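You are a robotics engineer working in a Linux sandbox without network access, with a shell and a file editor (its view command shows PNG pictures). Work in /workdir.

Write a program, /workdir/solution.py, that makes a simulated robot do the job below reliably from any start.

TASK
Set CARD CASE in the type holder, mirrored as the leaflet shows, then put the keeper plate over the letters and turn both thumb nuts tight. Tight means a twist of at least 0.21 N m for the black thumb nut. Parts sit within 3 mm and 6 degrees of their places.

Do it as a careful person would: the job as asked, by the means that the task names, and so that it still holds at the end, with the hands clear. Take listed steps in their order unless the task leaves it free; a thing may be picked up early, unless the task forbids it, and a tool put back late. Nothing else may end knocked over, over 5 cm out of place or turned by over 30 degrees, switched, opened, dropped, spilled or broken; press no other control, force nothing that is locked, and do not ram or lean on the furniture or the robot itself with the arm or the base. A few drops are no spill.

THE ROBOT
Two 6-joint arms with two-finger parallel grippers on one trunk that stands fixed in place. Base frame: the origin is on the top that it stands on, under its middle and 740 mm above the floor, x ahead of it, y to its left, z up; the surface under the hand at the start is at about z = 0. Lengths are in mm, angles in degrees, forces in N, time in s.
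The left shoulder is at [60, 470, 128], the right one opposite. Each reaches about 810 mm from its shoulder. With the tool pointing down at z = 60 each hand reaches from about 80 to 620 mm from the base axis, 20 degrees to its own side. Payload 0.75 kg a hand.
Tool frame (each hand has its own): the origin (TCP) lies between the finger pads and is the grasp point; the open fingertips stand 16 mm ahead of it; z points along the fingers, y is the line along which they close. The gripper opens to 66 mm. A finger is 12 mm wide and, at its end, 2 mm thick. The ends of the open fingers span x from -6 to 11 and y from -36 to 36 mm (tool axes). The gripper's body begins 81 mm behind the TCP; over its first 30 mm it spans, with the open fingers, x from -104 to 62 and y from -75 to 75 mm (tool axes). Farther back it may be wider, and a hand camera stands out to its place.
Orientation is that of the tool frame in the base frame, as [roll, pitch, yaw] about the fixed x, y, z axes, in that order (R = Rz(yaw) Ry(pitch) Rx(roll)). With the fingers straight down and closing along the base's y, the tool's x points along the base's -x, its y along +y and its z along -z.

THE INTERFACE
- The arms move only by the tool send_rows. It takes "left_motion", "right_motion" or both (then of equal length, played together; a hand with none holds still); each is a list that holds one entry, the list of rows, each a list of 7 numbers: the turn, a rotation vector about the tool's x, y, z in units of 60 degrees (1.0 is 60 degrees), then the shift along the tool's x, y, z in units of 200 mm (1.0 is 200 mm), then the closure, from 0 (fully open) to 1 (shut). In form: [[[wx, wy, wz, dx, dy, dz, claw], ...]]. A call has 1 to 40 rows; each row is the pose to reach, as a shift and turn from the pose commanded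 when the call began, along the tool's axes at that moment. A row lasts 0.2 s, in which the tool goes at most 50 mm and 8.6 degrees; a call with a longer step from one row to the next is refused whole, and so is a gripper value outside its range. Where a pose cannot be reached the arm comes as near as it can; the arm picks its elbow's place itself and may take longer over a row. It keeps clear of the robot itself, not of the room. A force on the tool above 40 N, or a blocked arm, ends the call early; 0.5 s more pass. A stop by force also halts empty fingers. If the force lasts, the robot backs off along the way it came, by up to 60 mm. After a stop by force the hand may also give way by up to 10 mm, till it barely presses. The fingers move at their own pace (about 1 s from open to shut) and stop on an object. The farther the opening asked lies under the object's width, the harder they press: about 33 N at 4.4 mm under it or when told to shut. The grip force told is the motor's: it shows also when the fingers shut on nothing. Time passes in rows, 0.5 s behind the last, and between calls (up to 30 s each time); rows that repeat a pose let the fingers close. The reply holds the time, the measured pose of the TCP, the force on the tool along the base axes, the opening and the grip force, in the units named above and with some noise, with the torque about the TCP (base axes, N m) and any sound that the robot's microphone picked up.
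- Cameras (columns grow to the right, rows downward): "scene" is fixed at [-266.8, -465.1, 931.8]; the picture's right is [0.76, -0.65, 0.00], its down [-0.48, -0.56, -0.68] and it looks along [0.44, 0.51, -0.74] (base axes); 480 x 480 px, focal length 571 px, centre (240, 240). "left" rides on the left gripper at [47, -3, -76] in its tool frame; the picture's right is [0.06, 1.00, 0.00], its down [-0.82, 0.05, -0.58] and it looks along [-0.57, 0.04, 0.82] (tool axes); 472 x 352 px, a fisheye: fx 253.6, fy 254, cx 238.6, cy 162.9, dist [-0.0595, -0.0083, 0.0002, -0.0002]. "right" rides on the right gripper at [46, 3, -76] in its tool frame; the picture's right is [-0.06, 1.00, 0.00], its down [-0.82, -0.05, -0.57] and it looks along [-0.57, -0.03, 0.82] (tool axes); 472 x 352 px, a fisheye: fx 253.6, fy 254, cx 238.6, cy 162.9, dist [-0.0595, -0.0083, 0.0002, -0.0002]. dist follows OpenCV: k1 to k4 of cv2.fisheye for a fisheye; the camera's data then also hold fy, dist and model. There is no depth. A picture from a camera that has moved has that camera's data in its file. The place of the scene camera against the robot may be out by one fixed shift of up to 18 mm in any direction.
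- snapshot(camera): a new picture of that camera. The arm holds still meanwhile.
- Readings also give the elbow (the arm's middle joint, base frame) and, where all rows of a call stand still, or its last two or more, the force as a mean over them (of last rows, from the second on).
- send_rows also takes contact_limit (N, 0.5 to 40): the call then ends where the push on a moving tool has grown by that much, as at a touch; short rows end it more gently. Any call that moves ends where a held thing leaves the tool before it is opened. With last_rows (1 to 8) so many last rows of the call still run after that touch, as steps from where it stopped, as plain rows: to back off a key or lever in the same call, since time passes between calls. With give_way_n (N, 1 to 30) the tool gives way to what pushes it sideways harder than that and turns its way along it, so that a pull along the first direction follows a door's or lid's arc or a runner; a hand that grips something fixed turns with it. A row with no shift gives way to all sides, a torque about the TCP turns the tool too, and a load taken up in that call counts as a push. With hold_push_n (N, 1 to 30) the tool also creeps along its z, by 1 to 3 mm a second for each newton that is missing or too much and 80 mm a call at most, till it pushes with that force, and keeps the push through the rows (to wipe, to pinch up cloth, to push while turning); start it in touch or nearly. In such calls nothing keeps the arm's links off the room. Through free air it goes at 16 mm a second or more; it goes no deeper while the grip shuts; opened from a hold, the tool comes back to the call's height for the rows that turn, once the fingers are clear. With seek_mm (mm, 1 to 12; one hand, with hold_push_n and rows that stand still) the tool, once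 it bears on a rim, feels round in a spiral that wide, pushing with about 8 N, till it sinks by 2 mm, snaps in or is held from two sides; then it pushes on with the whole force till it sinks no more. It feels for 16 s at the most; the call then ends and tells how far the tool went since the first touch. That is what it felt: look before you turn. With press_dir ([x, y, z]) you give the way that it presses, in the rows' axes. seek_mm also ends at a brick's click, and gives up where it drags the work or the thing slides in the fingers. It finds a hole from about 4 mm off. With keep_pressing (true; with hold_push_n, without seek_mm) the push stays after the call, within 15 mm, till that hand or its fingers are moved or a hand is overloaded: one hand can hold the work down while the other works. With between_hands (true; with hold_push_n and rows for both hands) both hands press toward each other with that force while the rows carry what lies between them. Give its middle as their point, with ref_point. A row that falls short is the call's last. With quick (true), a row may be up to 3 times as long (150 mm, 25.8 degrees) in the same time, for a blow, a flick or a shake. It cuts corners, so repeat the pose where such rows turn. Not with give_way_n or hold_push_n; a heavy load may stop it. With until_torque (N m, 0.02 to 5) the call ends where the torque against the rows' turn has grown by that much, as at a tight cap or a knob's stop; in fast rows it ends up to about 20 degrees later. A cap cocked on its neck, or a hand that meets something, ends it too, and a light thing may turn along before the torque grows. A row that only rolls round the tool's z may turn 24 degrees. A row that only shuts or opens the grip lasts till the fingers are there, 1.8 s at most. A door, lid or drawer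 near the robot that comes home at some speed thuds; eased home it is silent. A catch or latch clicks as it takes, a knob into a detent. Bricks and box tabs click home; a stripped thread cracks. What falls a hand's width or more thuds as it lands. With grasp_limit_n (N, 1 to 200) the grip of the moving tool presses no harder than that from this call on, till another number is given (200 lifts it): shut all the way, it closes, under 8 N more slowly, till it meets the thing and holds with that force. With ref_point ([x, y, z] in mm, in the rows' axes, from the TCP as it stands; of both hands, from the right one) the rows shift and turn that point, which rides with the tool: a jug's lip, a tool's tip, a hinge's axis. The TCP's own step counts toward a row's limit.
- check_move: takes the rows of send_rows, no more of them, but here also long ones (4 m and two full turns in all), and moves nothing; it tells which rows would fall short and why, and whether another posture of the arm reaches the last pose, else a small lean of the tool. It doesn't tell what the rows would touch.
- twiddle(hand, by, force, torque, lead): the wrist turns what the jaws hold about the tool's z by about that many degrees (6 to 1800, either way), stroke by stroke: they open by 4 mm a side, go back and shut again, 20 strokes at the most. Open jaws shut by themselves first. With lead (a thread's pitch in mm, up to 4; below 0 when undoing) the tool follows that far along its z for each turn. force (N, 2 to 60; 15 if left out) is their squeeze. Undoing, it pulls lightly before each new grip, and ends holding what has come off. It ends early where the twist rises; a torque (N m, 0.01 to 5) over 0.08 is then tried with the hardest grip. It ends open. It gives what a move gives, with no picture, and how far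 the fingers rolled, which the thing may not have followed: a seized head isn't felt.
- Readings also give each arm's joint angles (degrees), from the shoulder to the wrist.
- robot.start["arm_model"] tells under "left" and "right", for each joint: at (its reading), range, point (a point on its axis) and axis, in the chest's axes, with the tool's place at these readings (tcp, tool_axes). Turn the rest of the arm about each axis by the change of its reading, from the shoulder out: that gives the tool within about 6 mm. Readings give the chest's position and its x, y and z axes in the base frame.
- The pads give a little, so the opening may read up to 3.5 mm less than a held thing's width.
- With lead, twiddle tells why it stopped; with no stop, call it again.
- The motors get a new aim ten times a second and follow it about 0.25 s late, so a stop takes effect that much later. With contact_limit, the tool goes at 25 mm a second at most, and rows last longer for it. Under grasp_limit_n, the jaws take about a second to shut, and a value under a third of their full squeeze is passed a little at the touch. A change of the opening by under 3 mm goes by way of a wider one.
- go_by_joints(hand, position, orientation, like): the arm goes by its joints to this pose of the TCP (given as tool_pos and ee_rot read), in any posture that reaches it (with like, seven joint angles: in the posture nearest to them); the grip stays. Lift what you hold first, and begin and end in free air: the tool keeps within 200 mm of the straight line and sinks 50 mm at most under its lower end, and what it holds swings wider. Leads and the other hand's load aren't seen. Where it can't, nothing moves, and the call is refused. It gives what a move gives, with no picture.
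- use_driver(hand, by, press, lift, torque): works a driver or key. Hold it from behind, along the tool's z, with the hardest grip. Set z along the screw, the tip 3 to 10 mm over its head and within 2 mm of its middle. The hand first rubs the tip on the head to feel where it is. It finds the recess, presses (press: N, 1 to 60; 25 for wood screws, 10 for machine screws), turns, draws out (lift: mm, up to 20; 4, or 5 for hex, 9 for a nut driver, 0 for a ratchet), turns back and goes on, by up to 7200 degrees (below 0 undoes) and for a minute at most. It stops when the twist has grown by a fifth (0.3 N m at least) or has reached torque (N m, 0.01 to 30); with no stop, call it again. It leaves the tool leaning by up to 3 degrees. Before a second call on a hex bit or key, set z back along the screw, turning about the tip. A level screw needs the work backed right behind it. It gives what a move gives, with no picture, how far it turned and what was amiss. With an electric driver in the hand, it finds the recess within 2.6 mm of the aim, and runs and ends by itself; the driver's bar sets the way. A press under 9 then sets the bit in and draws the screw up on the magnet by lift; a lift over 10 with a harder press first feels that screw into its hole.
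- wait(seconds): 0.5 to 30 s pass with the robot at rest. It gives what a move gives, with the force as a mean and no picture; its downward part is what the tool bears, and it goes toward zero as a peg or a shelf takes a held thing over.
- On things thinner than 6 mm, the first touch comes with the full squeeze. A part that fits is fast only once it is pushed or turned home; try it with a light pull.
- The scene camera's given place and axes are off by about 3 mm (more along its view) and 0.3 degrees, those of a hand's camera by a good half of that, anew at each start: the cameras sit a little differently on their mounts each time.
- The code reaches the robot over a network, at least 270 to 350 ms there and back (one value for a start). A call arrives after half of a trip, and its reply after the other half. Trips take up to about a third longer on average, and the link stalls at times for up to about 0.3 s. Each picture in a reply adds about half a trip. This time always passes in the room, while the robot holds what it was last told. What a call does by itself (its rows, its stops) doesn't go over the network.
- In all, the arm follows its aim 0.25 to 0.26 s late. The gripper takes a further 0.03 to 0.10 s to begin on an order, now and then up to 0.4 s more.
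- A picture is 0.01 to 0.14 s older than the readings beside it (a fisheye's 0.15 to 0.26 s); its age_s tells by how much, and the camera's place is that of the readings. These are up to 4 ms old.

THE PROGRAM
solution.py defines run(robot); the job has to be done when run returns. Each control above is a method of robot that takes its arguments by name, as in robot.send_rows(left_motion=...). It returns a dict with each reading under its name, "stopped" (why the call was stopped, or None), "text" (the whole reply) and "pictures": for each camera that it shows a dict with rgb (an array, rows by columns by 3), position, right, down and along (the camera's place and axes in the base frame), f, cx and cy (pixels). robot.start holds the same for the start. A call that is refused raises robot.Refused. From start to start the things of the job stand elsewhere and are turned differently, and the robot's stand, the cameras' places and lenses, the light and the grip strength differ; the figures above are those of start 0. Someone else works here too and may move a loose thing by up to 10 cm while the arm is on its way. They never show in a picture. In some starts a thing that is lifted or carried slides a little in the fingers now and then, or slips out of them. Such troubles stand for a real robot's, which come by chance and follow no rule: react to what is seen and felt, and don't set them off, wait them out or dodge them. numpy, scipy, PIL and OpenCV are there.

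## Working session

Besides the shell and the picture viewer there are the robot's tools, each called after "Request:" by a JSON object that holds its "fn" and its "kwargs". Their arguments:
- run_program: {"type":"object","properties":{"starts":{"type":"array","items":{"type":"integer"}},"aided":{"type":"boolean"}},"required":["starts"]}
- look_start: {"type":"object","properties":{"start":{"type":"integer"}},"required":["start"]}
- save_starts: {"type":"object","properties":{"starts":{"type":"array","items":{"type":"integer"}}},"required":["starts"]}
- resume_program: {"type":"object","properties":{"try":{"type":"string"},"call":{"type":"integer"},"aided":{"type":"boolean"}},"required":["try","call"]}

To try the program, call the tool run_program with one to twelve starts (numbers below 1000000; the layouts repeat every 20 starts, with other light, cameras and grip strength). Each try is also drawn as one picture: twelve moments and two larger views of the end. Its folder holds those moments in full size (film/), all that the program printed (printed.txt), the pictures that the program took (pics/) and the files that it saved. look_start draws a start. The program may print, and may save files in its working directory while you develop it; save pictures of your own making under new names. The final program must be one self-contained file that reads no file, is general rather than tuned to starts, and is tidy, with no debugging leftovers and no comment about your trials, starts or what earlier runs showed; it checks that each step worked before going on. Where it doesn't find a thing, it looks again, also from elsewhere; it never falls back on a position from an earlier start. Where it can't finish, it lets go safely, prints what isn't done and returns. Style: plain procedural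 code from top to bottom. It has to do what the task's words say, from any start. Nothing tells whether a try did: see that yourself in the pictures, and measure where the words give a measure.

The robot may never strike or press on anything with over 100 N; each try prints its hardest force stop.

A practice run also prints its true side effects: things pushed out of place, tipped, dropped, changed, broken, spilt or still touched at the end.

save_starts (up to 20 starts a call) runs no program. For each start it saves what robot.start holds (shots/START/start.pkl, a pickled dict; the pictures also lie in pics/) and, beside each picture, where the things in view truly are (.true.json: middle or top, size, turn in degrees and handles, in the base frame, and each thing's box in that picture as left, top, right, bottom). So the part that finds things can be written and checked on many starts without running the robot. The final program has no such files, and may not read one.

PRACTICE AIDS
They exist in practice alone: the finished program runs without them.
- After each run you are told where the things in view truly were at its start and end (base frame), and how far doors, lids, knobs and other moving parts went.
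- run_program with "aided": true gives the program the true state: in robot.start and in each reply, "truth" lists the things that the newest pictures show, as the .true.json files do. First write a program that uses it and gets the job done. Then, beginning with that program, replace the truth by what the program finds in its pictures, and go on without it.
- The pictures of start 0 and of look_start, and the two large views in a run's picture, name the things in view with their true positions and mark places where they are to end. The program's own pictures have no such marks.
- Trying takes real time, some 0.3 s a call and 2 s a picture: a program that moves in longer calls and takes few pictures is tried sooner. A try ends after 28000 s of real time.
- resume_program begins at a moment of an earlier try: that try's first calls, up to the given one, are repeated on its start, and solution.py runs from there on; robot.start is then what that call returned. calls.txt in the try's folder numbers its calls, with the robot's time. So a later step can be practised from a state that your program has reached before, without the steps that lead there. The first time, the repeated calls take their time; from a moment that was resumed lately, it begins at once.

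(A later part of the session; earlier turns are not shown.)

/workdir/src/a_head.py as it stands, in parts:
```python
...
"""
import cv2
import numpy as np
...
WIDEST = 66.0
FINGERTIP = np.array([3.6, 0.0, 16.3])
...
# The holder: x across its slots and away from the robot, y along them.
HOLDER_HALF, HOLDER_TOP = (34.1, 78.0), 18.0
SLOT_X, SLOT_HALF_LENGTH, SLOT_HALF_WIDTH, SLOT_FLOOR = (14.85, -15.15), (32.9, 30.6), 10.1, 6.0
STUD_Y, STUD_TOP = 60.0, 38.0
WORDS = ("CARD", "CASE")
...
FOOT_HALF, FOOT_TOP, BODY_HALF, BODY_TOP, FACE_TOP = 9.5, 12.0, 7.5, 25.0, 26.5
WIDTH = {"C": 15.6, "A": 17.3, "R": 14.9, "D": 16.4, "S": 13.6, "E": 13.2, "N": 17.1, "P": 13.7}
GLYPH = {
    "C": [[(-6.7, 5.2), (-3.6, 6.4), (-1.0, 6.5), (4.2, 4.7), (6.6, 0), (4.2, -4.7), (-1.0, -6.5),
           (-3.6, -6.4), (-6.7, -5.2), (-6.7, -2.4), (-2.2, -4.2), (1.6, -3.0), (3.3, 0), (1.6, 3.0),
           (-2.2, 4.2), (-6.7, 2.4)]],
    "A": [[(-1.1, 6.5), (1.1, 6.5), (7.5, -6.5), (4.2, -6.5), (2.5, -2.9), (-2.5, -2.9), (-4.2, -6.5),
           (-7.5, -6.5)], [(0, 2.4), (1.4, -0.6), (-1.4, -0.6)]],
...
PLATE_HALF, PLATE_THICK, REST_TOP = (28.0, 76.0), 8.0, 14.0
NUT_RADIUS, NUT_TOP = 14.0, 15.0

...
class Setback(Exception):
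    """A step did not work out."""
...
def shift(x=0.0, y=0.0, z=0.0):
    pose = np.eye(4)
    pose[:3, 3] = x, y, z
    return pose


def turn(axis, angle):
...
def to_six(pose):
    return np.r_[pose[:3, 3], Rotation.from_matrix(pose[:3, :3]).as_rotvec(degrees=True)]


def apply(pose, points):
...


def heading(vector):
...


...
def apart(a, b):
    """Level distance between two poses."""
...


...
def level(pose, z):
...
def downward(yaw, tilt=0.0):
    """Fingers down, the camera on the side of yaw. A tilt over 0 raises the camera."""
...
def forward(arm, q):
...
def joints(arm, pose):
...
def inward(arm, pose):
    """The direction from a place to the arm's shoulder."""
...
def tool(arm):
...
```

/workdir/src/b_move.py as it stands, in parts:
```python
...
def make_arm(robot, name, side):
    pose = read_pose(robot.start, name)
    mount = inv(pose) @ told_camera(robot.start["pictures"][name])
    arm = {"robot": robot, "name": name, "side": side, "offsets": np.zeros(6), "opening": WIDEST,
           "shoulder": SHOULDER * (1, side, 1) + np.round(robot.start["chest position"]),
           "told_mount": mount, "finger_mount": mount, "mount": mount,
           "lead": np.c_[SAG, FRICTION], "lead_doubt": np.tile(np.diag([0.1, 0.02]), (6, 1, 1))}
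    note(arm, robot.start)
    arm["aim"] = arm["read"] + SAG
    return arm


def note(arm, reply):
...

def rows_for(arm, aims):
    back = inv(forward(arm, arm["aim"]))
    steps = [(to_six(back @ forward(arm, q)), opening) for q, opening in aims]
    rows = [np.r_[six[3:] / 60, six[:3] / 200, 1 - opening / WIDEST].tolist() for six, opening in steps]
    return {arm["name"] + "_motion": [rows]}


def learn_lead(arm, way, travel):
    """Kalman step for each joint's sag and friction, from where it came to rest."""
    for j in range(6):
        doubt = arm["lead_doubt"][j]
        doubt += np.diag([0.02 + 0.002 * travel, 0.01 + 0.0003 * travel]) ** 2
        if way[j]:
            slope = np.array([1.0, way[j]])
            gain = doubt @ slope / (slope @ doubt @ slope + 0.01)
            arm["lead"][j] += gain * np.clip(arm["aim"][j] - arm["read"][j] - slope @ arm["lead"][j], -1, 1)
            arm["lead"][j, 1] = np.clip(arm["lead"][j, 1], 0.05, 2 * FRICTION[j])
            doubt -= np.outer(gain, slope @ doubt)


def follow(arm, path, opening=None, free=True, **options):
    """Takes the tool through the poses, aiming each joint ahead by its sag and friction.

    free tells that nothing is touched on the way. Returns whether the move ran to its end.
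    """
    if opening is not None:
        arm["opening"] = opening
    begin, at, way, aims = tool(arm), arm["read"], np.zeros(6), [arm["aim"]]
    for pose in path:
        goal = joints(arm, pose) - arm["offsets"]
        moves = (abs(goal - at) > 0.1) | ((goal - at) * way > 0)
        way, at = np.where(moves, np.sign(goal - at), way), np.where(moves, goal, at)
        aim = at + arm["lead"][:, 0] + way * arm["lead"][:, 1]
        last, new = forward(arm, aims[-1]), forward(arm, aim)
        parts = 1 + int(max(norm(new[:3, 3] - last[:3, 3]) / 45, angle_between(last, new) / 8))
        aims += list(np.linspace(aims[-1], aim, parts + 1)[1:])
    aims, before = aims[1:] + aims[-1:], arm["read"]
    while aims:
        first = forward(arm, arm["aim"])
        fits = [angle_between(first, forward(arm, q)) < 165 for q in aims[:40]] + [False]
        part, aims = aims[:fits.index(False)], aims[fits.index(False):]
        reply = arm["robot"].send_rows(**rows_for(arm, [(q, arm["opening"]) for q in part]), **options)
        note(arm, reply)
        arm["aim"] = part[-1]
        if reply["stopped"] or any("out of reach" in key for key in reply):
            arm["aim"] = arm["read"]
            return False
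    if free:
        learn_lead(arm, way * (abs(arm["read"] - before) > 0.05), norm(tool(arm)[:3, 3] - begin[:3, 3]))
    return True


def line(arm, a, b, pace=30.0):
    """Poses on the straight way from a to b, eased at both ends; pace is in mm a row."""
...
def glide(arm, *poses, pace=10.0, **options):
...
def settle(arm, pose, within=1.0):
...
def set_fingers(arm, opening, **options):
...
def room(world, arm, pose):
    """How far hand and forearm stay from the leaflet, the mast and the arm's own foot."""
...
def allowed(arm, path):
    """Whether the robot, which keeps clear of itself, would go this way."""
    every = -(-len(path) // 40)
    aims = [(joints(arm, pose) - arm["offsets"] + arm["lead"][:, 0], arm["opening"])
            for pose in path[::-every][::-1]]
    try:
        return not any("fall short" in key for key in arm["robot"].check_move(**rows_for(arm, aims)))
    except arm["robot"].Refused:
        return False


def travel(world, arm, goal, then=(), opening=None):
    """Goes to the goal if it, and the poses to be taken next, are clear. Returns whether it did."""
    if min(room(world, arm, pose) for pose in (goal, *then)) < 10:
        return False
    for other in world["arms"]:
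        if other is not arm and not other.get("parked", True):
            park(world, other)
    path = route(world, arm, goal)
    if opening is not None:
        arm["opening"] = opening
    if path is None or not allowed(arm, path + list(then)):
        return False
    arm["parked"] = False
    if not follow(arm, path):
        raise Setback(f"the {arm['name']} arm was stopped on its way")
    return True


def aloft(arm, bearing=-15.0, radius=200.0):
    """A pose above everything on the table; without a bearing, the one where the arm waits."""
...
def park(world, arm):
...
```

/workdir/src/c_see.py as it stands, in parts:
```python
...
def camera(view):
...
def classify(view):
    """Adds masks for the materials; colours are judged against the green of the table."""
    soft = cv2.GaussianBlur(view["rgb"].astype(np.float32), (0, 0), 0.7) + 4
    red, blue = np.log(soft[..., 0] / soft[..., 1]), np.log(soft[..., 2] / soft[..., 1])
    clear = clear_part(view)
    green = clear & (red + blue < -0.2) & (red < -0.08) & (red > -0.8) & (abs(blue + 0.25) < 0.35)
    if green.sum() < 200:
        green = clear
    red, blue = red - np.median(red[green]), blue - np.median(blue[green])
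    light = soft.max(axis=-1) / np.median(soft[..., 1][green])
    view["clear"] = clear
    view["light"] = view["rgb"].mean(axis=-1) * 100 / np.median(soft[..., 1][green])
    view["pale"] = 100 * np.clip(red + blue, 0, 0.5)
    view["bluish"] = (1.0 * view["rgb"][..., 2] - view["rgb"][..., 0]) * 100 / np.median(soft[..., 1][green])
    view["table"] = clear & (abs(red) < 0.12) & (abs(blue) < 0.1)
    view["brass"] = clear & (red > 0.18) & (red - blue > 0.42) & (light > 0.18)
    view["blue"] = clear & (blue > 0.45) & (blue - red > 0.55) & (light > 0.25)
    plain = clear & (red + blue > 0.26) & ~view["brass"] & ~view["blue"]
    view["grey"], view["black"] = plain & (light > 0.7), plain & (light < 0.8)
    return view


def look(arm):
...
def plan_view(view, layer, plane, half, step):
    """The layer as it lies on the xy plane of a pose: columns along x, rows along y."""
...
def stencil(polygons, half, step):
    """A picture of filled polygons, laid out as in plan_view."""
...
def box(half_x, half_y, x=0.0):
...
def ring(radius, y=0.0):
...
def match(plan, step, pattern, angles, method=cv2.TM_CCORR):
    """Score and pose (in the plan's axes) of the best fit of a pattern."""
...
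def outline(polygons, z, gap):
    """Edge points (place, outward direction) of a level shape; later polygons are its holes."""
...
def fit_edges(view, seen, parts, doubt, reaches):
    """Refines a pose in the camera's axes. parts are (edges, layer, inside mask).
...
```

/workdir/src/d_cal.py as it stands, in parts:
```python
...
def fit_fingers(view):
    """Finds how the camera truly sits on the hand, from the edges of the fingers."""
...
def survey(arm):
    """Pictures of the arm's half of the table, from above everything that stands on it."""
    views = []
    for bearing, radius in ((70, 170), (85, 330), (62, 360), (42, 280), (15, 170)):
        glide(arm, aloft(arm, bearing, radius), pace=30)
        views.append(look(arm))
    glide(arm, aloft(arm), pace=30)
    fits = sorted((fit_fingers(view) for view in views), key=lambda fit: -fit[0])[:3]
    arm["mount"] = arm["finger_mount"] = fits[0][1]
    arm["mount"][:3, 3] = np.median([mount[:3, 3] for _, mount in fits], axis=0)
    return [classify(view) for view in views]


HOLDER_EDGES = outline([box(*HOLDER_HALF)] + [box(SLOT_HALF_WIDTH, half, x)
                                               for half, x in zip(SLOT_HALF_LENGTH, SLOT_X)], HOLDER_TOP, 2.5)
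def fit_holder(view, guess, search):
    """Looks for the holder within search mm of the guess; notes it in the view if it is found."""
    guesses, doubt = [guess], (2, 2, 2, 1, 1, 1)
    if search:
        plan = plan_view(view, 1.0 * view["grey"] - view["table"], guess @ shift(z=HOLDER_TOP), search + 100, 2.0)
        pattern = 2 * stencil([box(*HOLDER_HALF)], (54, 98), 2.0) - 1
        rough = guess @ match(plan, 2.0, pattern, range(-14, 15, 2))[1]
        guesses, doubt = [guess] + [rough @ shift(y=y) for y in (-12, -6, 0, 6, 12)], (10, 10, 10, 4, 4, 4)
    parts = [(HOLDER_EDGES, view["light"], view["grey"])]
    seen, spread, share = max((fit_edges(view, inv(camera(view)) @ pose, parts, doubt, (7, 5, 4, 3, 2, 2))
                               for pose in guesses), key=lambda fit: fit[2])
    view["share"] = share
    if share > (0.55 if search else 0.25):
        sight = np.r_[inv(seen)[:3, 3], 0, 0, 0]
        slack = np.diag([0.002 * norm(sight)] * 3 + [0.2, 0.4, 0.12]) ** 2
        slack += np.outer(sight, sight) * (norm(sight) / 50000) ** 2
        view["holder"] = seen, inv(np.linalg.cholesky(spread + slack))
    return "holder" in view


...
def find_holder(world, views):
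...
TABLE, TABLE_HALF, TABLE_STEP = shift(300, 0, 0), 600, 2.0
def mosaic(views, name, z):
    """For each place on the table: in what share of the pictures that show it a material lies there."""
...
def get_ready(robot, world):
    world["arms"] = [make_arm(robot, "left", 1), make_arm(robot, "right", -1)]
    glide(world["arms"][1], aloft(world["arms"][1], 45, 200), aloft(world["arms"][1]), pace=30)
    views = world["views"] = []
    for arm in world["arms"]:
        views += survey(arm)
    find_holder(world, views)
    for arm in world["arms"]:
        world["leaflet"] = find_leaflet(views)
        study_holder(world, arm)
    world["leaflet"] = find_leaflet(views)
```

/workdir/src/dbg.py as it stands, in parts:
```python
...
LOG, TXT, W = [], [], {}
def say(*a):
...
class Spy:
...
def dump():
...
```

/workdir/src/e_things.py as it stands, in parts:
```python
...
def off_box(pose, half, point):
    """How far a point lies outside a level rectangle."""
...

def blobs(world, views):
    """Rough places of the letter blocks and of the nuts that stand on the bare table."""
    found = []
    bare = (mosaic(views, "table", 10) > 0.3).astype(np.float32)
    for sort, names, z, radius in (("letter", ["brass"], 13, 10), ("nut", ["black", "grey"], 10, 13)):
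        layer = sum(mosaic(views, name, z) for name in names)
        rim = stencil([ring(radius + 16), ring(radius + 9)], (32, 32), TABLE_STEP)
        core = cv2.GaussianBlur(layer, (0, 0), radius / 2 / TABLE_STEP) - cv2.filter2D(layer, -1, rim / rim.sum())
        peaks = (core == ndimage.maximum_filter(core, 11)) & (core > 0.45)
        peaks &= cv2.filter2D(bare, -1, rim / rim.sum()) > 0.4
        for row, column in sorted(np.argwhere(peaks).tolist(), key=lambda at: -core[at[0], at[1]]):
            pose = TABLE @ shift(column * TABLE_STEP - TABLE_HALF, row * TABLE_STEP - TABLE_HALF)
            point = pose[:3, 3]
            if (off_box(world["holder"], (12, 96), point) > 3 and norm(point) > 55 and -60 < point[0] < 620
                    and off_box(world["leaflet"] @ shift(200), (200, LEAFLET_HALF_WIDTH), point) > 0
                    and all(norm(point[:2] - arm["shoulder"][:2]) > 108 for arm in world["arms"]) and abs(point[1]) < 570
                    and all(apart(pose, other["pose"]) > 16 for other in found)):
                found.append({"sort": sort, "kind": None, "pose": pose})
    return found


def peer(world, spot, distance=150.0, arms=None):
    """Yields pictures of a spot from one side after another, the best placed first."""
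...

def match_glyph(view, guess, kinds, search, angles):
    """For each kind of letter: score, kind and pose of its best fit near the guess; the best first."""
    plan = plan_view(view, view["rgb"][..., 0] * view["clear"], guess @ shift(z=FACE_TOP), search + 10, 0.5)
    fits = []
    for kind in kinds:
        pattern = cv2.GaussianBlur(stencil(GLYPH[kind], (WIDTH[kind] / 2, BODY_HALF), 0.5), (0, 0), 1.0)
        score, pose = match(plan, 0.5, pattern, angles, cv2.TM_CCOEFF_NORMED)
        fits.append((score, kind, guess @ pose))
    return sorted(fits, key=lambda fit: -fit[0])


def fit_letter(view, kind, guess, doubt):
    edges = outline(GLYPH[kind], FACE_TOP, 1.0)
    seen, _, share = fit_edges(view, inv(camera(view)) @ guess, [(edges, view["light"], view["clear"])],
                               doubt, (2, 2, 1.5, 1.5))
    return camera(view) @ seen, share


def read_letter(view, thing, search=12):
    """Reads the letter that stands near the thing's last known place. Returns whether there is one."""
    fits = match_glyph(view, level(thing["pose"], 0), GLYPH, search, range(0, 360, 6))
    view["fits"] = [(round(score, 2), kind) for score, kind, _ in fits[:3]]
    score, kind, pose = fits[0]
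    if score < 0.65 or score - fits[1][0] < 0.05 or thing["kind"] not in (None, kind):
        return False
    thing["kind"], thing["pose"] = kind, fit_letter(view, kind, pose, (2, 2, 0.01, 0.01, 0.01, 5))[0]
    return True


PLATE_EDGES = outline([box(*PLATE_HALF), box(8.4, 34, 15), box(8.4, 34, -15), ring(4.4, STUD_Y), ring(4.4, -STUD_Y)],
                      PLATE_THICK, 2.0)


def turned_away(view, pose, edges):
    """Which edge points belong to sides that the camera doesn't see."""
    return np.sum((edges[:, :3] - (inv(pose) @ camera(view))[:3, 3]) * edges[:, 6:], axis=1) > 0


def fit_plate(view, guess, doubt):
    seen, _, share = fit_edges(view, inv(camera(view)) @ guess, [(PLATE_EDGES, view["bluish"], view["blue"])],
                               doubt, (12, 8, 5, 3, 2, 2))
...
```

View /workdir/v/a.png

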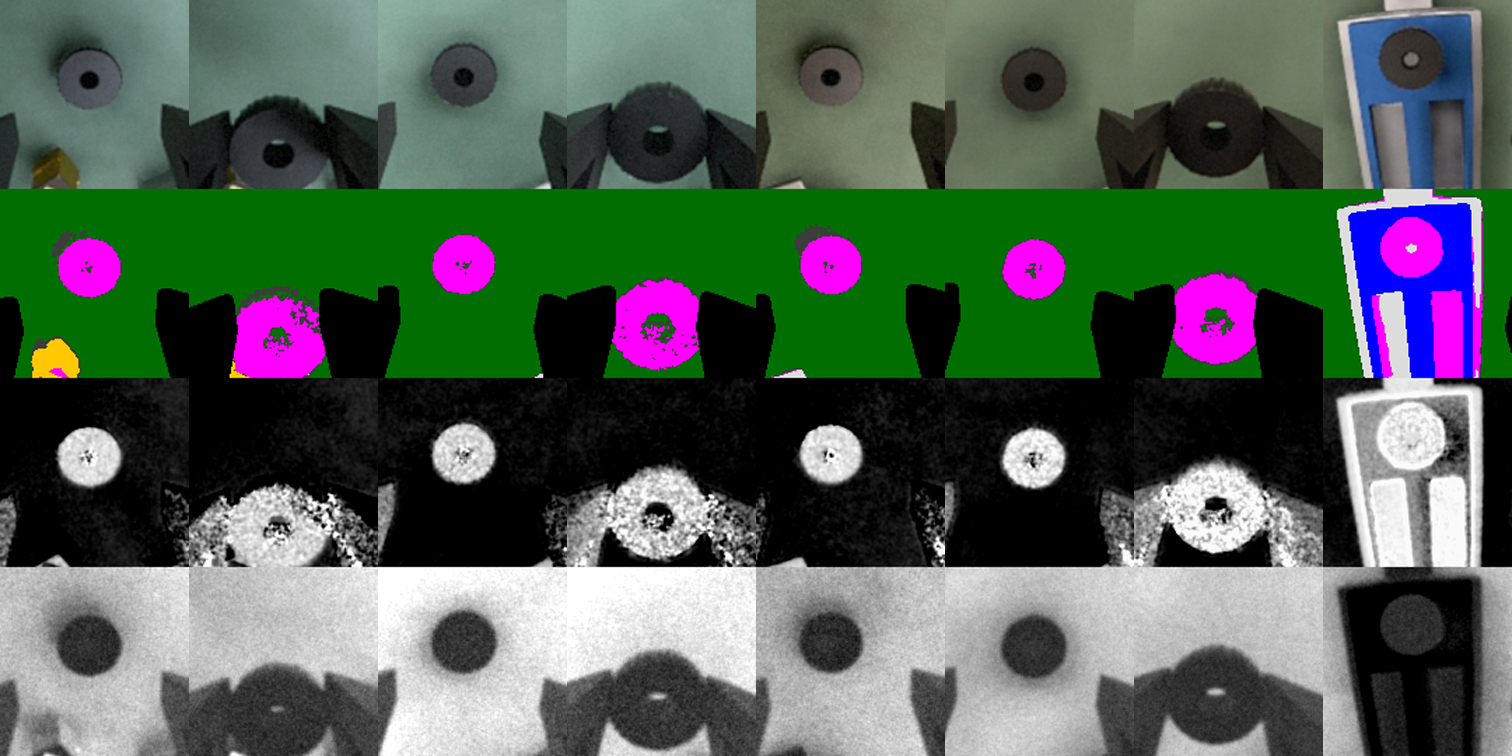

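```bash
cd /workdir && python3 - <<'EOF'
s=open('src/c_see.py').read()
a=s.index('    view["clear"] = clear');b=s.index('    view["table"] =')
s=s[:a]+'''    r, g, b = cv2.split(view["rgb"].astype(np.float32) * 100 / np.median(soft[..., 1][green]))
    view.update(clear=clear, light=(r + g + b) / 3, bluish=b - r, greenish=2 * g - r - b)
'''+s[b:]
open('src/c_see.py','w').write(s)

s=open('src/b_move.py').read()
a=s.index('def rows_for');b=s.index('def learn_lead')
s=s[:a]+'''def rows_for(arm, aims):
    back, rows, last = inv(forward(arm, arm["aim"])), [], np.zeros(3)
    for aim in aims:
        six = to_six(back @ forward(arm, aim))
        other_way = six[3:] * (1 - 360 / max(norm(six[3:]), 1e-9))
        last = min((six[3:], other_way), key=lambda spin: norm(spin - last))
        rows.append(np.r_[last / 60, six[:3] / 200, 1 - arm["opening"] / WIDEST].tolist())
    return {arm["name"] + "_motion": [rows]}


def send(arm, aims, **options):
    """One call of rows, given as joint aims. Returns whether it ran to its end."""
    reply = arm["robot"].send_rows(**rows_for(arm, aims), **options)
    note(arm, reply)
    cut_short = reply["stopped"] or any("out of reach" in key for key in reply)
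    arm["aim"] = arm["read"] if cut_short else aims[-1]
    return not cut_short


'''+s[b:]
a=s.index('        reply = arm["robot"].send_rows(**rows_for(arm, [(q');b=s.index('    if free:')
s=s[:a]+'''        if not send(arm, part, **options):
            return False
'''+s[b:]
s=s.replace('''    aims = [(joints(arm, pose) - arm["offsets"] + arm["lead"][:, 0], arm["opening"])
            for pose in path[::-every][::-1]]
''','''    aims = [joints(arm, pose) - arm["offsets"] + arm["lead"][:, 0] for pose in path[::-every][::-1]]
''').replace('''        arm["opening"] = opening
    begin''','''        arm["opening"] = min(opening, WIDEST)
    begin''').replace('"opening": WIDEST,','"opening": WIDEST,\n           "load": None, "parked": True,').replace('not other.get("parked", True)','not other["parked"]')
s=s.replace('''    if opening is not None:
        arm["opening"] = opening
    if path is None or not allowed(arm, path + list(then)):
        return False
''','''    if opening is not None:
        arm["opening"] = opening
    margins = [shift(x, y, -5) @ pose for pose in then for x, y in ((6, 6), (-6, 6), (-6, -6), (6, -6))]
    if path is None or not allowed(arm, path[::-1 - len(path) // 25][::-1] + margins):
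        return False
''').replace('''    every = -(-len(path) // 40)
''','').replace("for pose in path[::-every][::-1]]","for pose in path]")
open('src/b_move.py','w').write(s)

s=open('src/d_cal.py').read()
s=s.replace("0.55 if search else 0.25","0.55 if search else 0.18")
open('src/d_cal.py','w').write(s)

s=open('src/e_things.py').read()
a=s.index('def match_glyph')
s=s[:a]+'''def match_glyph(view, guess, kinds, search, angles):
    """For each kind of letter: score, kind and pose of its best fit near the guess; the best first."""
    plan = plan_view(view, view["rgb"][..., 0], guess @ shift(z=FACE_TOP), search + 10, 0.5)
    fits = []
    for kind in kinds:
        pattern = cv2.GaussianBlur(stencil(GLYPH[kind], (WIDTH[kind] / 2, BODY_HALF), 0.5), (0, 0), 1.0)
        score, pose = match(plan, 0.5, pattern[1:-1, 2:-2], angles, cv2.TM_CCOEFF_NORMED)
        fits.append((score, kind, guess @ pose))
    return sorted(fits, key=lambda fit: -fit[0])


def turned_away(view, pose, edges):
    """Which edge points belong to sides that the camera doesn't see."""
    return np.sum((edges[:, :3] - (inv(pose) @ camera(view))[:3, 3]) * edges[:, 6:], axis=1) > 0


def fit_letter(view, kind, guess, doubt):
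    """Fits a block by its letter and by the rim of the side that faces the camera."""
    quarter = round(heading((inv(guess) @ camera(view))[:3, 3]) / 90)
    half = (WIDTH[kind] / 2, FOOT_HALF)
    out, across, top = half[quarter % 2], half[1 - quarter % 2], (half[0], BODY_HALF)[quarter % 2]
    side = [(out, y, 0, 0, 1, 0, 0, 0, -1) for y in np.linspace(-5.5, 5.5, 10)]
    side += [(top, y, BODY_TOP, 0, 1, 0, -1, 0, 0) for y in np.linspace(-5, 5, 10)]
    side += [(out, way * across, z, 0, 0, 1, 0, way, 0) for way in (1, -1) for z in np.linspace(2, 10, 6)]
    side = apply(turn("z", 90 * quarter), np.reshape(side, (-1, 3))).reshape(-1, 9)
    parts = [(outline(GLYPH[kind], FACE_TOP, 1.3), view["light"], None), (side, -view["bluish"], view["brass"])]
    seen, _, share = fit_edges(view, inv(camera(view)) @ guess, parts, doubt, (4, 3, 2.5, 2, 2))
    return camera(view) @ seen, share


def read_letter(view, thing):
    """Reads the letter that stands near the thing's last known place. Returns whether there is one."""
    fits = match_glyph(view, level(thing["pose"], thing["pose"][2, 3]), GLYPH, 12, range(0, 360, 5))
    score, kind, pose = fits[0]
    say("read", thing["kind"], [(round(s, 2), k) for s, k, _ in fits[:2]], to_six(pose)[[0, 1, 5]])
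    if score < 0.8 or score - fits[1][0] < 0.05 or thing["kind"] not in (None, kind):
        return False
    thing["kind"], thing["pose"] = kind, fit_letter(view, kind, pose, (2, 2, 0.01, 0.01, 0.01, 5))[0]
    return True


PLATE_EDGES = outline([box(*PLATE_HALF), box(8.4, 34, 15), box(8.4, 34, -15), ring(4.4, STUD_Y), ring(4.4, -STUD_Y)],
                      PLATE_THICK, 2.0)


def fit_plate(view, guess, search, doubt):
    plan = plan_view(view, 2.0 * view["blue"] - view["clear"], guess @ shift(z=PLATE_THICK), search + 95, 2.0)
    rough = guess @ match(plan, 2.0, 2 * stencil([box(*PLATE_HALF)], (44, 92), 2.0) - 1, range(-12, 13, 2))[1]
    parts = [(PLATE_EDGES, view["bluish"], view["blue"])]
    seen, _, share = max((fit_edges(view, inv(camera(view)) @ pose, parts, doubt, (12, 8, 5, 3, 2, 2))
                          for pose in (guess, rough)), key=lambda fit: fit[2])
    return camera(view) @ seen, share


def fit_nut(view, guess, search, doubt, ground="greenish"):
    if search:
        layer = 2.0 * (view["black"] | view["grey"]) - view["clear"]
        plan = plan_view(view, layer, guess @ shift(z=NUT_TOP - 4), search + 20, 1.0)
        guess = guess @ match(plan, 1.0, 2 * stencil([ring(NUT_RADIUS + 1)], (20, 20), 1.0) - 1, [0])[1]
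    edges = outline([ring(NUT_RADIUS - 0.2)], NUT_TOP, 1.4)
    edges[~turned_away(view, guess, edges), 2] = NUT_WAIST
    seen, _, share = fit_edges(view, inv(camera(view)) @ guess, [(edges, -view[ground], view["clear"])],
                               doubt, (8, 6, 4, 3, 3))
    return camera(view) @ seen, share


def locate(view, thing):
    """Brings the pose of a thing at rest up to date. Returns whether it is still about there."""
    if thing["sort"] == "letter":
        return read_letter(view, thing)
    if thing["sort"] == "plate":
        pose, share = fit_plate(view, thing["pose"], 20, (4, 4, 1.5, 0.5, 0.5, 3))
    else:
        pose, share = fit_nut(view, thing["pose"], 15, (3, 3, 0.01, 0.01, 0.01, 0.01))
    say("locate", thing["sort"], share, to_six(inv(thing["pose"]) @ pose))
    if share > 0.45:
        thing["pose"] = level(pose, pose[2, 3])
    return share > 0.45


def in_hand(view, thing, held):
    """The pose in the tool's axes of the thing between the fingers, or None if it isn't seen there."""
    hand = camera(view) @ inv(view["arm"]["mount"])
    slides = np.where(abs(held[1, :3]) > 0.7, 0.0, 1.0)
    if thing["sort"] == "letter":
        score, _, guess = match_glyph(view, hand @ held, thing["kind"], 8, [0])[0]
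        pose, share = fit_letter(view, thing["kind"], guess, np.r_[0.5 + 2 * slides, 6 - 5.8 * slides])
        good = score > 0.5 and share > 0.45
    elif thing["sort"] == "plate":
        pose, share = fit_plate(view, hand @ held, 15, np.r_[1 + 3 * slides, 5 - 4 * slides])
        good = share > 0.3
    else:
        pose, share = fit_nut(view, hand @ held, 0, np.r_[0.3 + 2 * slides, 0.01, 0.01, 0.01])
        good = share > 0.25
    say("in hand", thing["sort"], share, to_six(inv(hand) @ pose @ inv(held)), (inv(hand) @ pose)[:3, 3], view["width"])
    return inv(hand) @ pose if good else None


def take_stock(world, views):
    """Lists the loose things anew; letters that aren't known from before are read from close by."""
    known, world["things"] = world.get("things", []), blobs(world, views)
    if not world.get("plate", {}).get("set"):
        plan = 2 * mosaic(views, "blue", REST_TOP + PLATE_THICK) - mosaic(views, "grey", REST_TOP + PLATE_THICK)
        pose = TABLE @ match(plan, TABLE_STEP, 2 * stencil([box(*PLATE_HALF)], (44, 92), TABLE_STEP) - 1,
                             range(-90, 90, 4))[1]
        world["plate"] = {"sort": "plate", "kind": "plate", "pose": pose @ shift(z=REST_TOP)}
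    for thing in sorted(world["things"], key=lambda thing: thing["pose"][1, 3]):
        same = [old for old in known if old["sort"] == thing["sort"] and apart(old["pose"], thing["pose"]) < 8]
        if same and same[0]["kind"]:
            thing.update(same[0])
        elif thing["sort"] == "nut":
            thing["kind"] = "nut"
        else:
            any(read_letter(view, thing) for view in islice(peer(world, apply(thing["pose"], (0, 0, FACE_TOP))), 2))
    say([(t["kind"], *t["pose"][:2, 3].round().tolist()) for t in world["things"]])


'''
s=s.replace("off_box(world[\"holder\"], (12, 96), point) > 3","off_holder(world, point) > 3").replace('''def blobs''','''def off_holder(world, point):
    return min(off_box(world["holder"], half, point) for half in (HOLDER_HALF, TAB_HALF))


def blobs''')
open('src/e_things.py','w').write(s)

s=open('src/a_head.py').read()
s=s.replace("NUT_RADIUS, NUT_TOP = 14.0, 15.0","NUT_RADIUS, NUT_WAIST, NUT_TOP = 14.0, 6.0, 15.0\nTIGHT = 0.36").replace("HOLDER_HALF, HOLDER_TOP = (34.1, 78.0), 18.0","HOLDER_HALF, TAB_HALF, HOLDER_TOP = (34.1, 78.0), (12.0, 96.0), 18.0").replace("import cv2","from itertools import islice\n\nimport cv2")
open('src/a_head.py','w').write(s)
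EOF
cat > src/f_handle.py <<'EOF'
# ---------------------------------------------------------------------------------------------
# Handling

HOVER = 58.0


def above(pose, height):
    return shift(z=height) @ pose


def grip_at(z, yaw, tilt, width, back=0.0):
    """A grip: the tool's pose in the thing's axes, with the fingertips at height z, and the width held."""
    pose = turn("z", yaw) @ shift(back, 0, z) @ downward(0, tilt) @ shift(*-FINGERTIP)
    return {"pose": pose, "width": width}


def setting_grips(thing, arm):
    """Across the body, the camera on the arm's side of the row, no finger over the neighbour."""
    back = max(0.0, 7.5 - WIDTH[thing["kind"]] / 2)
    return [grip_at(16.0, 90 + 90 * arm["side"], tilt, 2 * BODY_HALF, back) for tilt in (-10, -4)]


def nut_grips(thing, arm, tilts=(0,)):
    facing = inward(arm, thing["pose"]) - heading(thing["pose"][:, 0])
    return [grip_at(NUT_WAIST, facing + swing, tilt, 2 * NUT_RADIUS, 0.0 if tilt else FINGERTIP[0])
            for tilt in tilts for swing in (0, 45, -45, 90, -90, 135, -135)]


def carrying_grips(thing, arm):
    if thing["sort"] == "nut":
        return nut_grips(thing, arm, (0, -15, 12, -28))
    spans = (2 * BODY_HALF, WIDTH[thing["kind"]])
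    return [grip_at(16.0, 90 * k, tilt, spans[k % 2]) for tilt in (0, -12, 12, -25) for k in (0, 2, 1, 3)]


def elbow_room(world, thing, point):
    """How far a point on the table is from everything but this thing."""
    gaps = [norm(other["pose"][:2, 3] - point[:2]) - 13 for other in world["things"] if other is not thing]
    if thing is not world["plate"]:
        gaps.append(off_box(world["plate"]["pose"], PLATE_HALF, point))
    return min(*gaps, off_holder(world, point), norm(point[:2]) - 45)


def check_load(arm, view=None):
    """Measures how the thing lies in the fingers now, and returns that."""
    load = arm["load"]
    held = in_hand(view or look(arm), load["thing"], load["held"]) if arm["width"] > 6 else None
    if held is None:
        raise Setback(f"the {load['thing']['sort']} is not in the fingers as it should be")
    load["held"] = held
    return held


def pick(world, arm, thing, grips):
    """Lifts the thing with the first grip that the arm can take. Returns whether there was one."""
    for grip in grips:
        goal = thing["pose"] @ grip["pose"]
        if travel(world, arm, above(goal, HOVER), [goal], min(WIDEST, grip["width"] + 12)):
            break
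    else:
        return False
    if not locate(look(arm), thing):
        thing["kind"] = None
        raise Setback(f"the {thing['sort']} is not where it was")
    goal = thing["pose"] @ grip["pose"]
    glide(arm, above(goal, 35), above(goal, 16))
    settle(arm, above(goal, 16), 2.5)
    glide(arm, goal, pace=6)
    settle(arm, goal)
    set_fingers(arm, 0.0, grasp_limit_n=200)
    held = inv(grip["pose"])
    held[[0, 2], 3] = (inv(tool(arm)) @ thing["pose"])[[0, 2], 3]
    if abs(arm["width"] + 1.2 - grip["width"]) > 2.0:
        say("width", arm["width"], grip["width"])
        set_fingers(arm, grip["width"] + 12)
        thing["kind"] = None
        raise Setback(f"the fingers missed the {thing['sort']}")
    arm["load"] = {"thing": thing, "held": held}
    glide(arm, above(goal, HOVER + 5))
    return True


def let_go(arm, gap=12.0):
    """Opens the fingers, notes where the thing is left and draws the hand up."""
    thing, pose = arm["load"]["thing"], tool(arm) @ arm["load"]["held"]
    set_fingers(arm, arm["width"] + gap)
    thing["pose"], arm["load"] = level(pose, 0), None
    glide(arm, above(tool(arm), 18), pace=5)
    glide(arm, above(tool(arm), HOVER - 18))


def free_place(world, thing, holds):
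    """A bare place on the table where each of the (arm, tool pose in the thing's axes) can get at it."""
    spots = [shift(x, y) for x in range(110, 460, 15) for y in range(-300, 301, 15)]
    gaps = [elbow_room(world, thing, spot[:3, 3]) for spot in spots]
    costs = [max(norm(arm["shoulder"] - spot[:3, 3]) for arm, _ in holds) / 10 - min(gap, 45)
             + apart(spot, thing["pose"]) / 20 for spot, gap in zip(spots, gaps)]
    for k in np.argsort(costs):
        if gaps[k] > 27 and norm(spots[k][:2, 3]) > 135 and all(
                230 < norm(arm["shoulder"][:2] - spots[k][:2, 3]) < 620 for arm, _ in holds):
            places = [spots[k] @ turn("z", yaw) for yaw in range(0, 360, 30)]
            for place in sorted(places, key=lambda place: abs(joints(holds[-1][0], place @ holds[-1][1])[5])):
                if all(room(world, arm, above(place @ hold, height)) > 25
                       for arm, hold in holds for height in (HOVER + 20, 0)):
                    return place
    return None


def put_down(world, arm, place):
    goal = place @ inv(arm["load"]["held"])
    if not travel(world, arm, above(goal, HOVER), [goal]):
        raise Setback("there is no way to the free place")
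    goal = place @ inv(check_load(arm))
    glide(arm, above(goal, 6))
    glide(arm, above(goal, -1.5), pace=3, free=False)
    let_go(arm)


def fetch(world, thing, taker, grips_for):
    """Gets the thing into the taker's hand, by way of a free place if it can't take it where it is."""
    for _ in range(3):
        if pick(world, taker, thing, grips_for(thing, taker)):
            return
        givers = sorted(world["arms"], key=lambda arm: norm(arm["shoulder"] - thing["pose"][:3, 3]))
        for giver, grip in ((giver, grip) for giver in givers for grip in carrying_grips(thing, giver)):
            if min(room(world, giver, above(thing["pose"] @ grip["pose"], z)) for z in (0, HOVER)) > 10:
                place = free_place(world, thing, [(giver, grip["pose"]), (taker, grips_for(thing, taker)[0]["pose"])])
                if place is not None and pick(world, giver, thing, [grip]):
                    say("relay", giver["name"], to_six(place)[[0, 1, 5]])
                    put_down(world, giver, place)
                    break
    raise Setback(f"the {thing['sort']} is out of reach")


def work_in(arm, goal, push, sunk):
    """Presses down on the goal and feels round it, till the tool is less than sunk mm above it."""
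    pressing = above(goal, push)
    glide(arm, pressing, pace=2, free=False)
    for radius in (1.5, 2.5, 3.5, 4.5, 5.5):
        say("work in", radius, tool(arm)[:3, 3] - goal[:3, 3])
        if tool(arm)[2, 3] - goal[2, 3] < sunk:
            return
        follow(arm, [shift(x, y) @ pressing for x, y in ring(radius)[::2]], free=False)
    if tool(arm)[2, 3] - goal[2, 3] >= sunk:
        raise Setback(f"the {arm['load']['thing']['sort']} does not go down")


EOF
cat > src/g_job.py <<'EOF'
# ---------------------------------------------------------------------------------------------
# The letters

def seats(arm):
    """The letters' places in the holder's axes, in the order of setting: each row from its far end."""
    for word, x, half in zip(WORDS, SLOT_X, SLOT_HALF_LENGTH):
        filled = 0.2 - half
        for rank, kind in enumerate(word[::arm["side"]]):
            pose = shift(x, arm["side"] * (filled + WIDTH[kind] / 2), SLOT_FLOOR) @ turn("z", -90)
            yield {"kind": kind, "word": word, "pose": pose, "last": rank == len(word) - 1}
            filled += WIDTH[kind]


def holder_from(world, view):
    """The holder's pose as this hand sees it from where it is now."""
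    if not fit_holder(view, world["holder"], 0):
        return world["holder"]
    top = camera(view) @ view["holder"][0] @ shift(z=HOLDER_TOP)
    say("holder", view["share"], to_six(inv(world["holder"]) @ level(top, top[2, 3] - HOLDER_TOP))[[0, 1, 2, 5]])
    return level(top, top[2, 3] - HOLDER_TOP)


def is_seated(view, holder, seat):
    score, _, pose = match_glyph(view, holder @ seat["pose"], seat["kind"], 5, [0])[0]
    off = (inv(holder @ seat["pose"]) @ pose)[:2, 3]
    say("seated?", seat["kind"], score, off)
    return score > 0.6 and abs(off[0]) < 4.5 and abs(off[1]) < 1.8


def insert(world, arm, seat):
    """Lowers the block, leaning a little, onto the slot's rim, slides it across till it drops in,
    and closes it up to its neighbour."""
    holder, rim = world["holder"], HOLDER_TOP - SLOT_FLOOR

    def at(across, back, up, lean=3.5):
        spot = seat["pose"][:3, 3] + (across, arm["side"] * back, up)
        return holder @ shift(*spot) @ turn("y", lean) @ turn("z", -90) @ inv(arm["load"]["held"])

    def height():
        six = to_six(inv(holder @ shift(*seat["pose"][:3, 3])) @ tool(arm) @ arm["load"]["held"] @ turn("z", 90))
        say("  at", six * (1, arm["side"], 1, 1, 1, 1), np.array(arm["reply"][arm["name"] + "_wrist_force"]))
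        return six[2]

    if not travel(world, arm, at(-2, 5, 55)):
        raise Setback("there is no way to the holder")
    for _ in range(3):
        glide(arm, at(-2, 5, 34))
        view = look(arm)
        holder = holder_from(world, view)
        check_load(arm, view)
        settle(arm, at(-2, 5, 34), 2.0)
        glide(arm, at(-2, 5, rim + 3), pace=6)
        settle(arm, at(-2, 5, rim + 3), 1.2)
        back = -2 if seat["last"] else 5
        glide(arm, at(-2, back, rim + 2), at(-2, back, rim - 3), pace=2, free=False)
        for across in (3, 6, 9):
            if height() < rim - 4.5:
                break
            follow(arm, line(arm, at(across - 5, back, rim - 3), at(across, back, rim - 6), 1.2), free=False)
        glide(arm, at(0.5, back, -1, 1), pace=2, free=False)
        if height() < 5:
            break
        glide(arm, above(tool(arm), 25))
    else:
        raise Setback("the letter does not go into the slot")
    glide(arm, at(0, -2, 0.5, 0), pace=2, free=False)
    height()
    thing = arm["load"]["thing"]
    let_go(arm, 8)
    world["things"] = [other for other in world["things"] if other is not thing]
    if not is_seated(look(arm), holder, seat):
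        raise Setback("the letter does not stand in its place")


def set_letter(world, arm, seat):
    blocks = [thing for thing in world["things"] if thing["kind"] == seat["kind"]]
    if not blocks:
        raise Setback("no such letter is to be seen")
    fetch(world, min(blocks, key=lambda thing: norm(arm["shoulder"] - thing["pose"][:3, 3])), arm, setting_grips)
    insert(world, arm, seat)


# ---------------------------------------------------------------------------------------------
# The keeper plate

def lay_plate(world):
    plate, seat = world["plate"], world["holder"] @ shift(z=HOLDER_TOP)
    arm = min(world["arms"], key=lambda arm: norm(arm["shoulder"] - plate["pose"][:3, 3]))
    grips = [grip_at(2.0, yaw, tilt, 2 * PLATE_HALF[0], back)
             for back in (0, 20, -20, 36, -36) for tilt in (-10, -20, 0, -30, 10) for yaw in (90, -90)]

    def ends(hold):
        both = [seat @ turn("z", yaw) for yaw in (0, 180)]
        both = [end for end in both if min(room(world, arm, above(end @ hold, z)) for z in (0, 70)) > 15]
        return sorted(both, key=lambda end: abs(joints(arm, end @ hold)[5]))

    if not pick(world, arm, plate, [grip for grip in grips if ends(grip["pose"])]):
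        raise Setback("the plate is out of reach")
    held = arm["load"]["held"]
    for end in ends(inv(held)):
        if travel(world, arm, above(end @ inv(held), 60)):
            break
    else:
        raise Setback("there is no way to the holder")
    aside = above(shift(-45 if seat[0, 3] > 200 else 45) @ end @ inv(held), 55)
    glide(arm, aside)
    end = holder_from(world, look(arm)) @ inv(world["holder"]) @ end
    studs = STUD_TOP - HOLDER_TOP
    glide(arm, above(end @ inv(held), 50), above(end @ inv(held), studs + 15))
    goal = end @ inv(check_load(arm))
    glide(arm, above(goal, studs + 3))
    settle(arm, above(goal, studs + 3), 0.7)
    work_in(arm, goal, studs - 5, studs - 2.5)
    work_in(arm, goal, 8, 11)
    work_in(arm, goal, -0.5, 3)
    let_go(arm)
    pose, share = fit_plate(look(arm), end, 0, (2, 2, 4, 3, 3, 2))
    say("plate laid", share, to_six(inv(end) @ pose))
    if share < 0.3 or apart(pose, end) > 3 or abs(pose[2, 3] - end[2, 3]) > 3:
        raise Setback("the plate does not lie flat on the holder")
    plate.update(pose=end, set=True)


# ---------------------------------------------------------------------------------------------
# The thumb nuts

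def twist(arm):
    return abs(arm["reply"][arm["name"] + "_torque"][2])


def roll(arm, to, pace=20.0, **options):
    """Turns the last joint alone to a reading. Returns whether it got there."""
    goal = np.r_[arm["aim"][:5], to]
    return send(arm, np.linspace(arm["aim"], goal, 2 + int(abs(to - arm["aim"][5]) / pace))[1:], **options)


def roll_range(world, arm, centred):
    """The widest range of the last joint in which the hand can turn over the stud."""
    q, limits = joints(arm, centred), []
    for way in (-1, 1):
        poses = [forward(arm, np.r_[q[:5], way * angle + arm["offsets"][5]]) for angle in range(0, 161, 10)]
        count = ([room(world, arm, pose) > 18 for pose in poses] + [False]).index(False)
        while count > 3 and not allowed(arm, poses[:count]):
            count -= 1
        limits.append(way * 10.0 * max(count - 2, 2))
    return limits


def take_hold(arm, centred, angle, squeeze):
    """Opens, rolls back to the angle, comes to the stud's axis and shuts on the nut."""
    set_fingers(arm, 2 * NUT_RADIUS + 9)
    roll(arm, angle)
    settle(arm, forward(arm, np.r_[joints(arm, centred)[:5], arm["read"][5] + arm["offsets"][5]]))
    set_fingers(arm, 2 * NUT_RADIUS - 10, grasp_limit_n=squeeze)
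    say("hold", tool(arm)[:3, 3] - centred[:3, 3], arm["width"], arm["reply"][arm["name"] + "_grasp_force"])
    if abs(arm["width"] + 1 - 2 * NUT_RADIUS) > 2.5:
        raise Setback("the nut is not on the stud")


def screw_down(world, arm, centred):
    """Runs the nut down with a light grip, then tightens it in small steps with a firm one."""
    low, high = roll_range(world, arm, centred)
    turned = 0.0
    while turned < 5000:
        take_hold(arm, above(centred, max(0.0, 7.5 - turned * 1.25 / 360)), low, 10)
        free = roll(arm, high, until_torque=0.15)
        turned += arm["read"][5] - low
        say("stroke", low, high, turned, free, twist(arm))
        if free and twist(arm) < 0.17:
            continue
        take_hold(arm, above(centred, max(0.0, 7.5 - turned * 1.25 / 360)), max(low, -45.0), 200)
        for _ in range(30):
            roll(arm, arm["aim"][5] + 2)
            say("  twist", arm["read"][5], arm["reply"][arm["name"] + "_torque"][2])
            if twist(arm) > TIGHT + 0.07:
                return
    raise Setback("the nut does not get tight")


def fit_thumb_nut(world, side):
    stud = shift(0, side * STUD_Y, HOLDER_TOP + PLATE_THICK)
    arm = min(world["arms"], key=lambda arm: norm(arm["shoulder"] - (world["holder"] @ stud)[:3, 3]))
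    nuts = [thing for thing in world["things"] if thing["kind"] == "nut"]
    if not nuts:
        raise Setback("no thumb nut is to be seen")
    nut = min(nuts, key=lambda thing: norm(arm["shoulder"] - thing["pose"][:3, 3]))
    fetch(world, nut, arm, nut_grips)
    upright = downward(inward(arm, world["holder"] @ stud))
    held = check_load(arm)
    seat = shift(*(world["holder"] @ stud)[:3, 3])
    if not travel(world, arm, above(seat @ upright @ shift(*-held[:3, 3]), 45)):
        raise Setback("there is no way to the holder")
    seat = shift(*(holder_from(world, look(arm)) @ stud)[:3, 3])
    goal, tip = seat @ upright @ shift(*-held[:3, 3]), STUD_TOP - stud[2, 3]
    glide(arm, above(goal, tip + 3))
    settle(arm, above(goal, tip + 3), 0.7)
    work_in(arm, goal, tip - 5.5, tip - 2.2)
    arm["load"] = None
    world["things"] = [other for other in world["things"] if other is not nut]
    screw_down(world, arm, above(seat @ upright, NUT_WAIST + 0.5 + FINGERTIP[2]))
    set_fingers(arm, 2 * NUT_RADIUS + 9)
    roll(arm, 0.0)
    glide(arm, above(tool(arm), HOVER))
    pose, share = fit_nut(look(arm), seat, 0, (0.4, 0.4, 5, 0.01, 0.01, 0.01), "bluish")
    say("nut", share, pose[:3, 3] - seat[:3, 3])


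EOF
cat > src/h_run.py <<'EOF'
# ---------------------------------------------------------------------------------------------
# The job

def empty_hands(world):
    """Sets down whatever is held and takes both hands out of the way."""
    for arm in world["arms"]:
        if arm["width"] < 6 and arm["load"]:
            arm["load"]["thing"]["kind"], arm["load"] = None, None
        if not arm["load"] and arm["opening"] < arm["width"]:
            set_fingers(arm, arm["width"] + 9)
        if tool(arm)[2, 3] < 90:
            glide(arm, above(tool(arm), 100 - tool(arm)[2, 3]), free=False)
        if arm["load"]:
            thing, held = arm["load"]["thing"], arm["load"]["held"]
            place = thing["pose"] if thing["sort"] == "plate" else free_place(world, thing, [(arm, inv(held))])
            if place is not None and travel(world, arm, above(place @ inv(held), HOVER)):
                glide(arm, above(place @ inv(held), -1.5), pace=4, free=False)
                let_go(arm)
                thing["kind"] = None
        if not arm["parked"]:
            park(world, arm)


def persist(world, step, *details):
    """Takes a step; after a setback it looks over the table again and takes the step anew."""
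    for left in range(4, -1, -1):
        try:
            return step(world, *details)
        except Setback as setback:
            say("SETBACK", setback)
            if not left:
                raise
        empty_hands(world)
        take_stock(world, [view for arm in world["arms"] for view in survey(arm)])


def run(robot):
    world = W["world"] = {}
    to_do = ["the letters", "the keeper plate", "the first thumb nut", "the second thumb nut"]
    try:
        get_ready(robot, world)
        take_stock(world, world["views"])
        setter = min(world["arms"], key=lambda arm: norm(arm["shoulder"] - world["holder"][:3, 3]))
        for seat in seats(setter):
            persist(world, set_letter, setter, seat)
        to_do.pop(0)
        persist(world, lay_plate)
        to_do.pop(0)
        for side in (1, -1):
            persist(world, fit_thumb_nut, side)
            to_do.pop(0)
    except Setback as setback:
        print(f"Not done: {', '.join(to_do)}. Reason: {setback}.")
    empty_hands(world)
EOF
python3 - <<'EOF'
s=open('/workdir/src/d_cal.py').read()
a=s.index('    fits = sorted((fit_fingers');b=s.index('HOLDER_EDGES =')
s=s[:a]+'''    return views


def fit_mount(arm, views):
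    fits = sorted((fit_fingers(view) for view in views if view["arm"] is arm), key=lambda fit: -fit[0])[:3]
    arm["mount"] = arm["finger_mount"] = fits[0][1]
    arm["mount"][:3, 3] = np.median([mount[:3, 3] for _, mount in fits], axis=0)


'''+s[b:]
s=s.replace('''        views += survey(arm)
    find_holder(world, views)''','''        views += survey(arm)
        fit_mount(arm, views)
    find_holder(world, [classify(view) for view in views])''').replace("glide(arm, aloft(arm, bearing, radius), pace=30)","glide(arm, aloft(arm, bearing, radius), pace=30, opening=WIDEST)")
open('/workdir/src/d_cal.py','w').write(s)
s=open('/workdir/dev.py').read()
open('/workdir/dev.py','w').write(s+"core.say=lambda *a:print(*[np.round(x,2) if isinstance(x,float) else x for x in a])\n")
EOF
cat > src/full.py <<'EOF'
_run = run
def run(robot):
    try:
        _run(Spy(robot))
    except Exception:
        say(traceback.format_exc()); print(TXT[-1][-150:])
    dump()
EOF
./build.sh full && python3 -c "
from dev import *
for s,ns in ((0,(26,32)),(7,(30,36))):
    o=load(f'012_start{s}')
    for n in ns:
      v=classify(o['log'][n])
      for w in (5,6,7):
        core.NUT_WAIST=w;in_hand(v,{'sort':'nut'},inv(grip_at(6.5,0,0,28,3.6)['pose']))
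for s,ns in ((7,((36,'C'),(37,'C'),(44,'R'),(45,'R'),(48,'D'),(49,'D'))),(3,((37,'A'),(38,'A'),(43,'R'),(44,'R'),(47,'D'),(48,'D')))):
    o=load(f'011_start{s}')
    for n,k in ns:
        v=classify(o['log'][n]);in_hand(v,dict(sort='letter',kind=k),inv(setting_grips({'kind':k},v['arm'])[0]['pose']))
"
```

```text
in hand nut 0.56 [-2.51 -0.13  1.01 -0.    0.    0.  ] [-2.51 -0.13 23.81] 26.9
in hand nut 0.58 [-1.98 -0.1   0.35 -0.   -0.    0.  ] [-1.98 -0.1  23.15] 26.9
in hand nut 0.5 [-1.35 -0.09 -0.49 -0.   -0.   -0.  ] [-1.35 -0.09 22.31] 26.9
in hand nut 0.59 [-0.16  0.25  2.98  0.    0.    0.  ] [-0.16  0.25 25.78] 26.2
in hand nut 0.61 [ 0.32  0.17  2.35  0.    0.   -0.  ] [ 0.32  0.17 25.15] 26.2
in hand nut 0.58 [ 0.8   0.17  1.74  0.   -0.    0.  ] [ 0.8   0.17 24.54] 26.2
in hand nut 0.58 [-0.57 -0.24  2.45 -0.    0.    0.  ] [-0.57 -0.24 25.25] 26.5
in hand nut 0.58 [-0.01 -0.2   1.69 -0.   -0.    0.  ] [-0.01 -0.2  24.49] 26.5
in hand nut 0.56 [ 0.66 -0.22  0.79 -0.   -0.    0.  ] [ 0.66 -0.22 23.59] 26.5
in hand nut 0.64 [ 0.77  0.16  2.33  0.    0.   -0.  ] [ 0.77  0.16 25.13] 26.3
in hand nut 0.58 [ 1.37  0.2   1.51  0.   -0.    0.  ] [ 1.37  0.2  24.31] 26.3
in hand nut 0.58 [ 1.8   0.22  0.9   0.   -0.    0.  ] [ 1.8   0.22 23.7 ] 26.3
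in hand letter 0.8 [-2.04 -0.06  1.77  0.03 -0.42 -0.  ] [ 4.11 -0.08 33.87] 13.9
in hand letter 0.82 [-2.13 -0.03  2.    0.01 -0.22 -0.  ] [ 4.13 -0.03 34.08] 13.9
in hand letter 0.8 [-2.21 -0.04  2.02  0.02  1.32  0.01] [ 4.86 -0.05 33.94] 13.9
in hand letter 0.76 [-1.39  0.    1.09  0.02 -0.55  0.01] [ 4.63 -0.01 33.22] 13.9
in hand letter 0.66 [-3.99 -0.12  0.61 -0.01 -0.95  0.02] [ 1.86 -0.11 32.77] 14.0
in hand letter 0.66 [-3.78 -0.07  0.2  -0.02 -1.2   0.02] [ 1.92 -0.06 32.38] 14.0
in hand letter 0.74 [ 0.76  0.42 -1.86  0.01 -0.98 -0.  ] [ 6.59  0.42 30.3 ] 14.2
in hand letter 0.79 [ 0.42  0.5  -1.29  0.02 -0.94 -0.02] [ 6.27  0.48 30.87] 14.2
in hand letter 0.72 [-0.87  0.29  1.48 -0.04 -0.7   0.03] [ 5.06  0.31 33.63] 14.2
in hand letter 0.78 [-0.53  0.32  0.79 -0.   -1.65  0.01] [ 4.88  0.33 33.02] 14.2
in hand letter 0.7 [ 2.97  0.34  0.64  0.04  0.49 -0.05] [ 9.62  0.31 32.64] 14.2
in hand letter 0.72 [ 3.23  0.27  0.02  0.06  0.69 -0.05] [ 9.99  0.23 32.  ] 14.2
```

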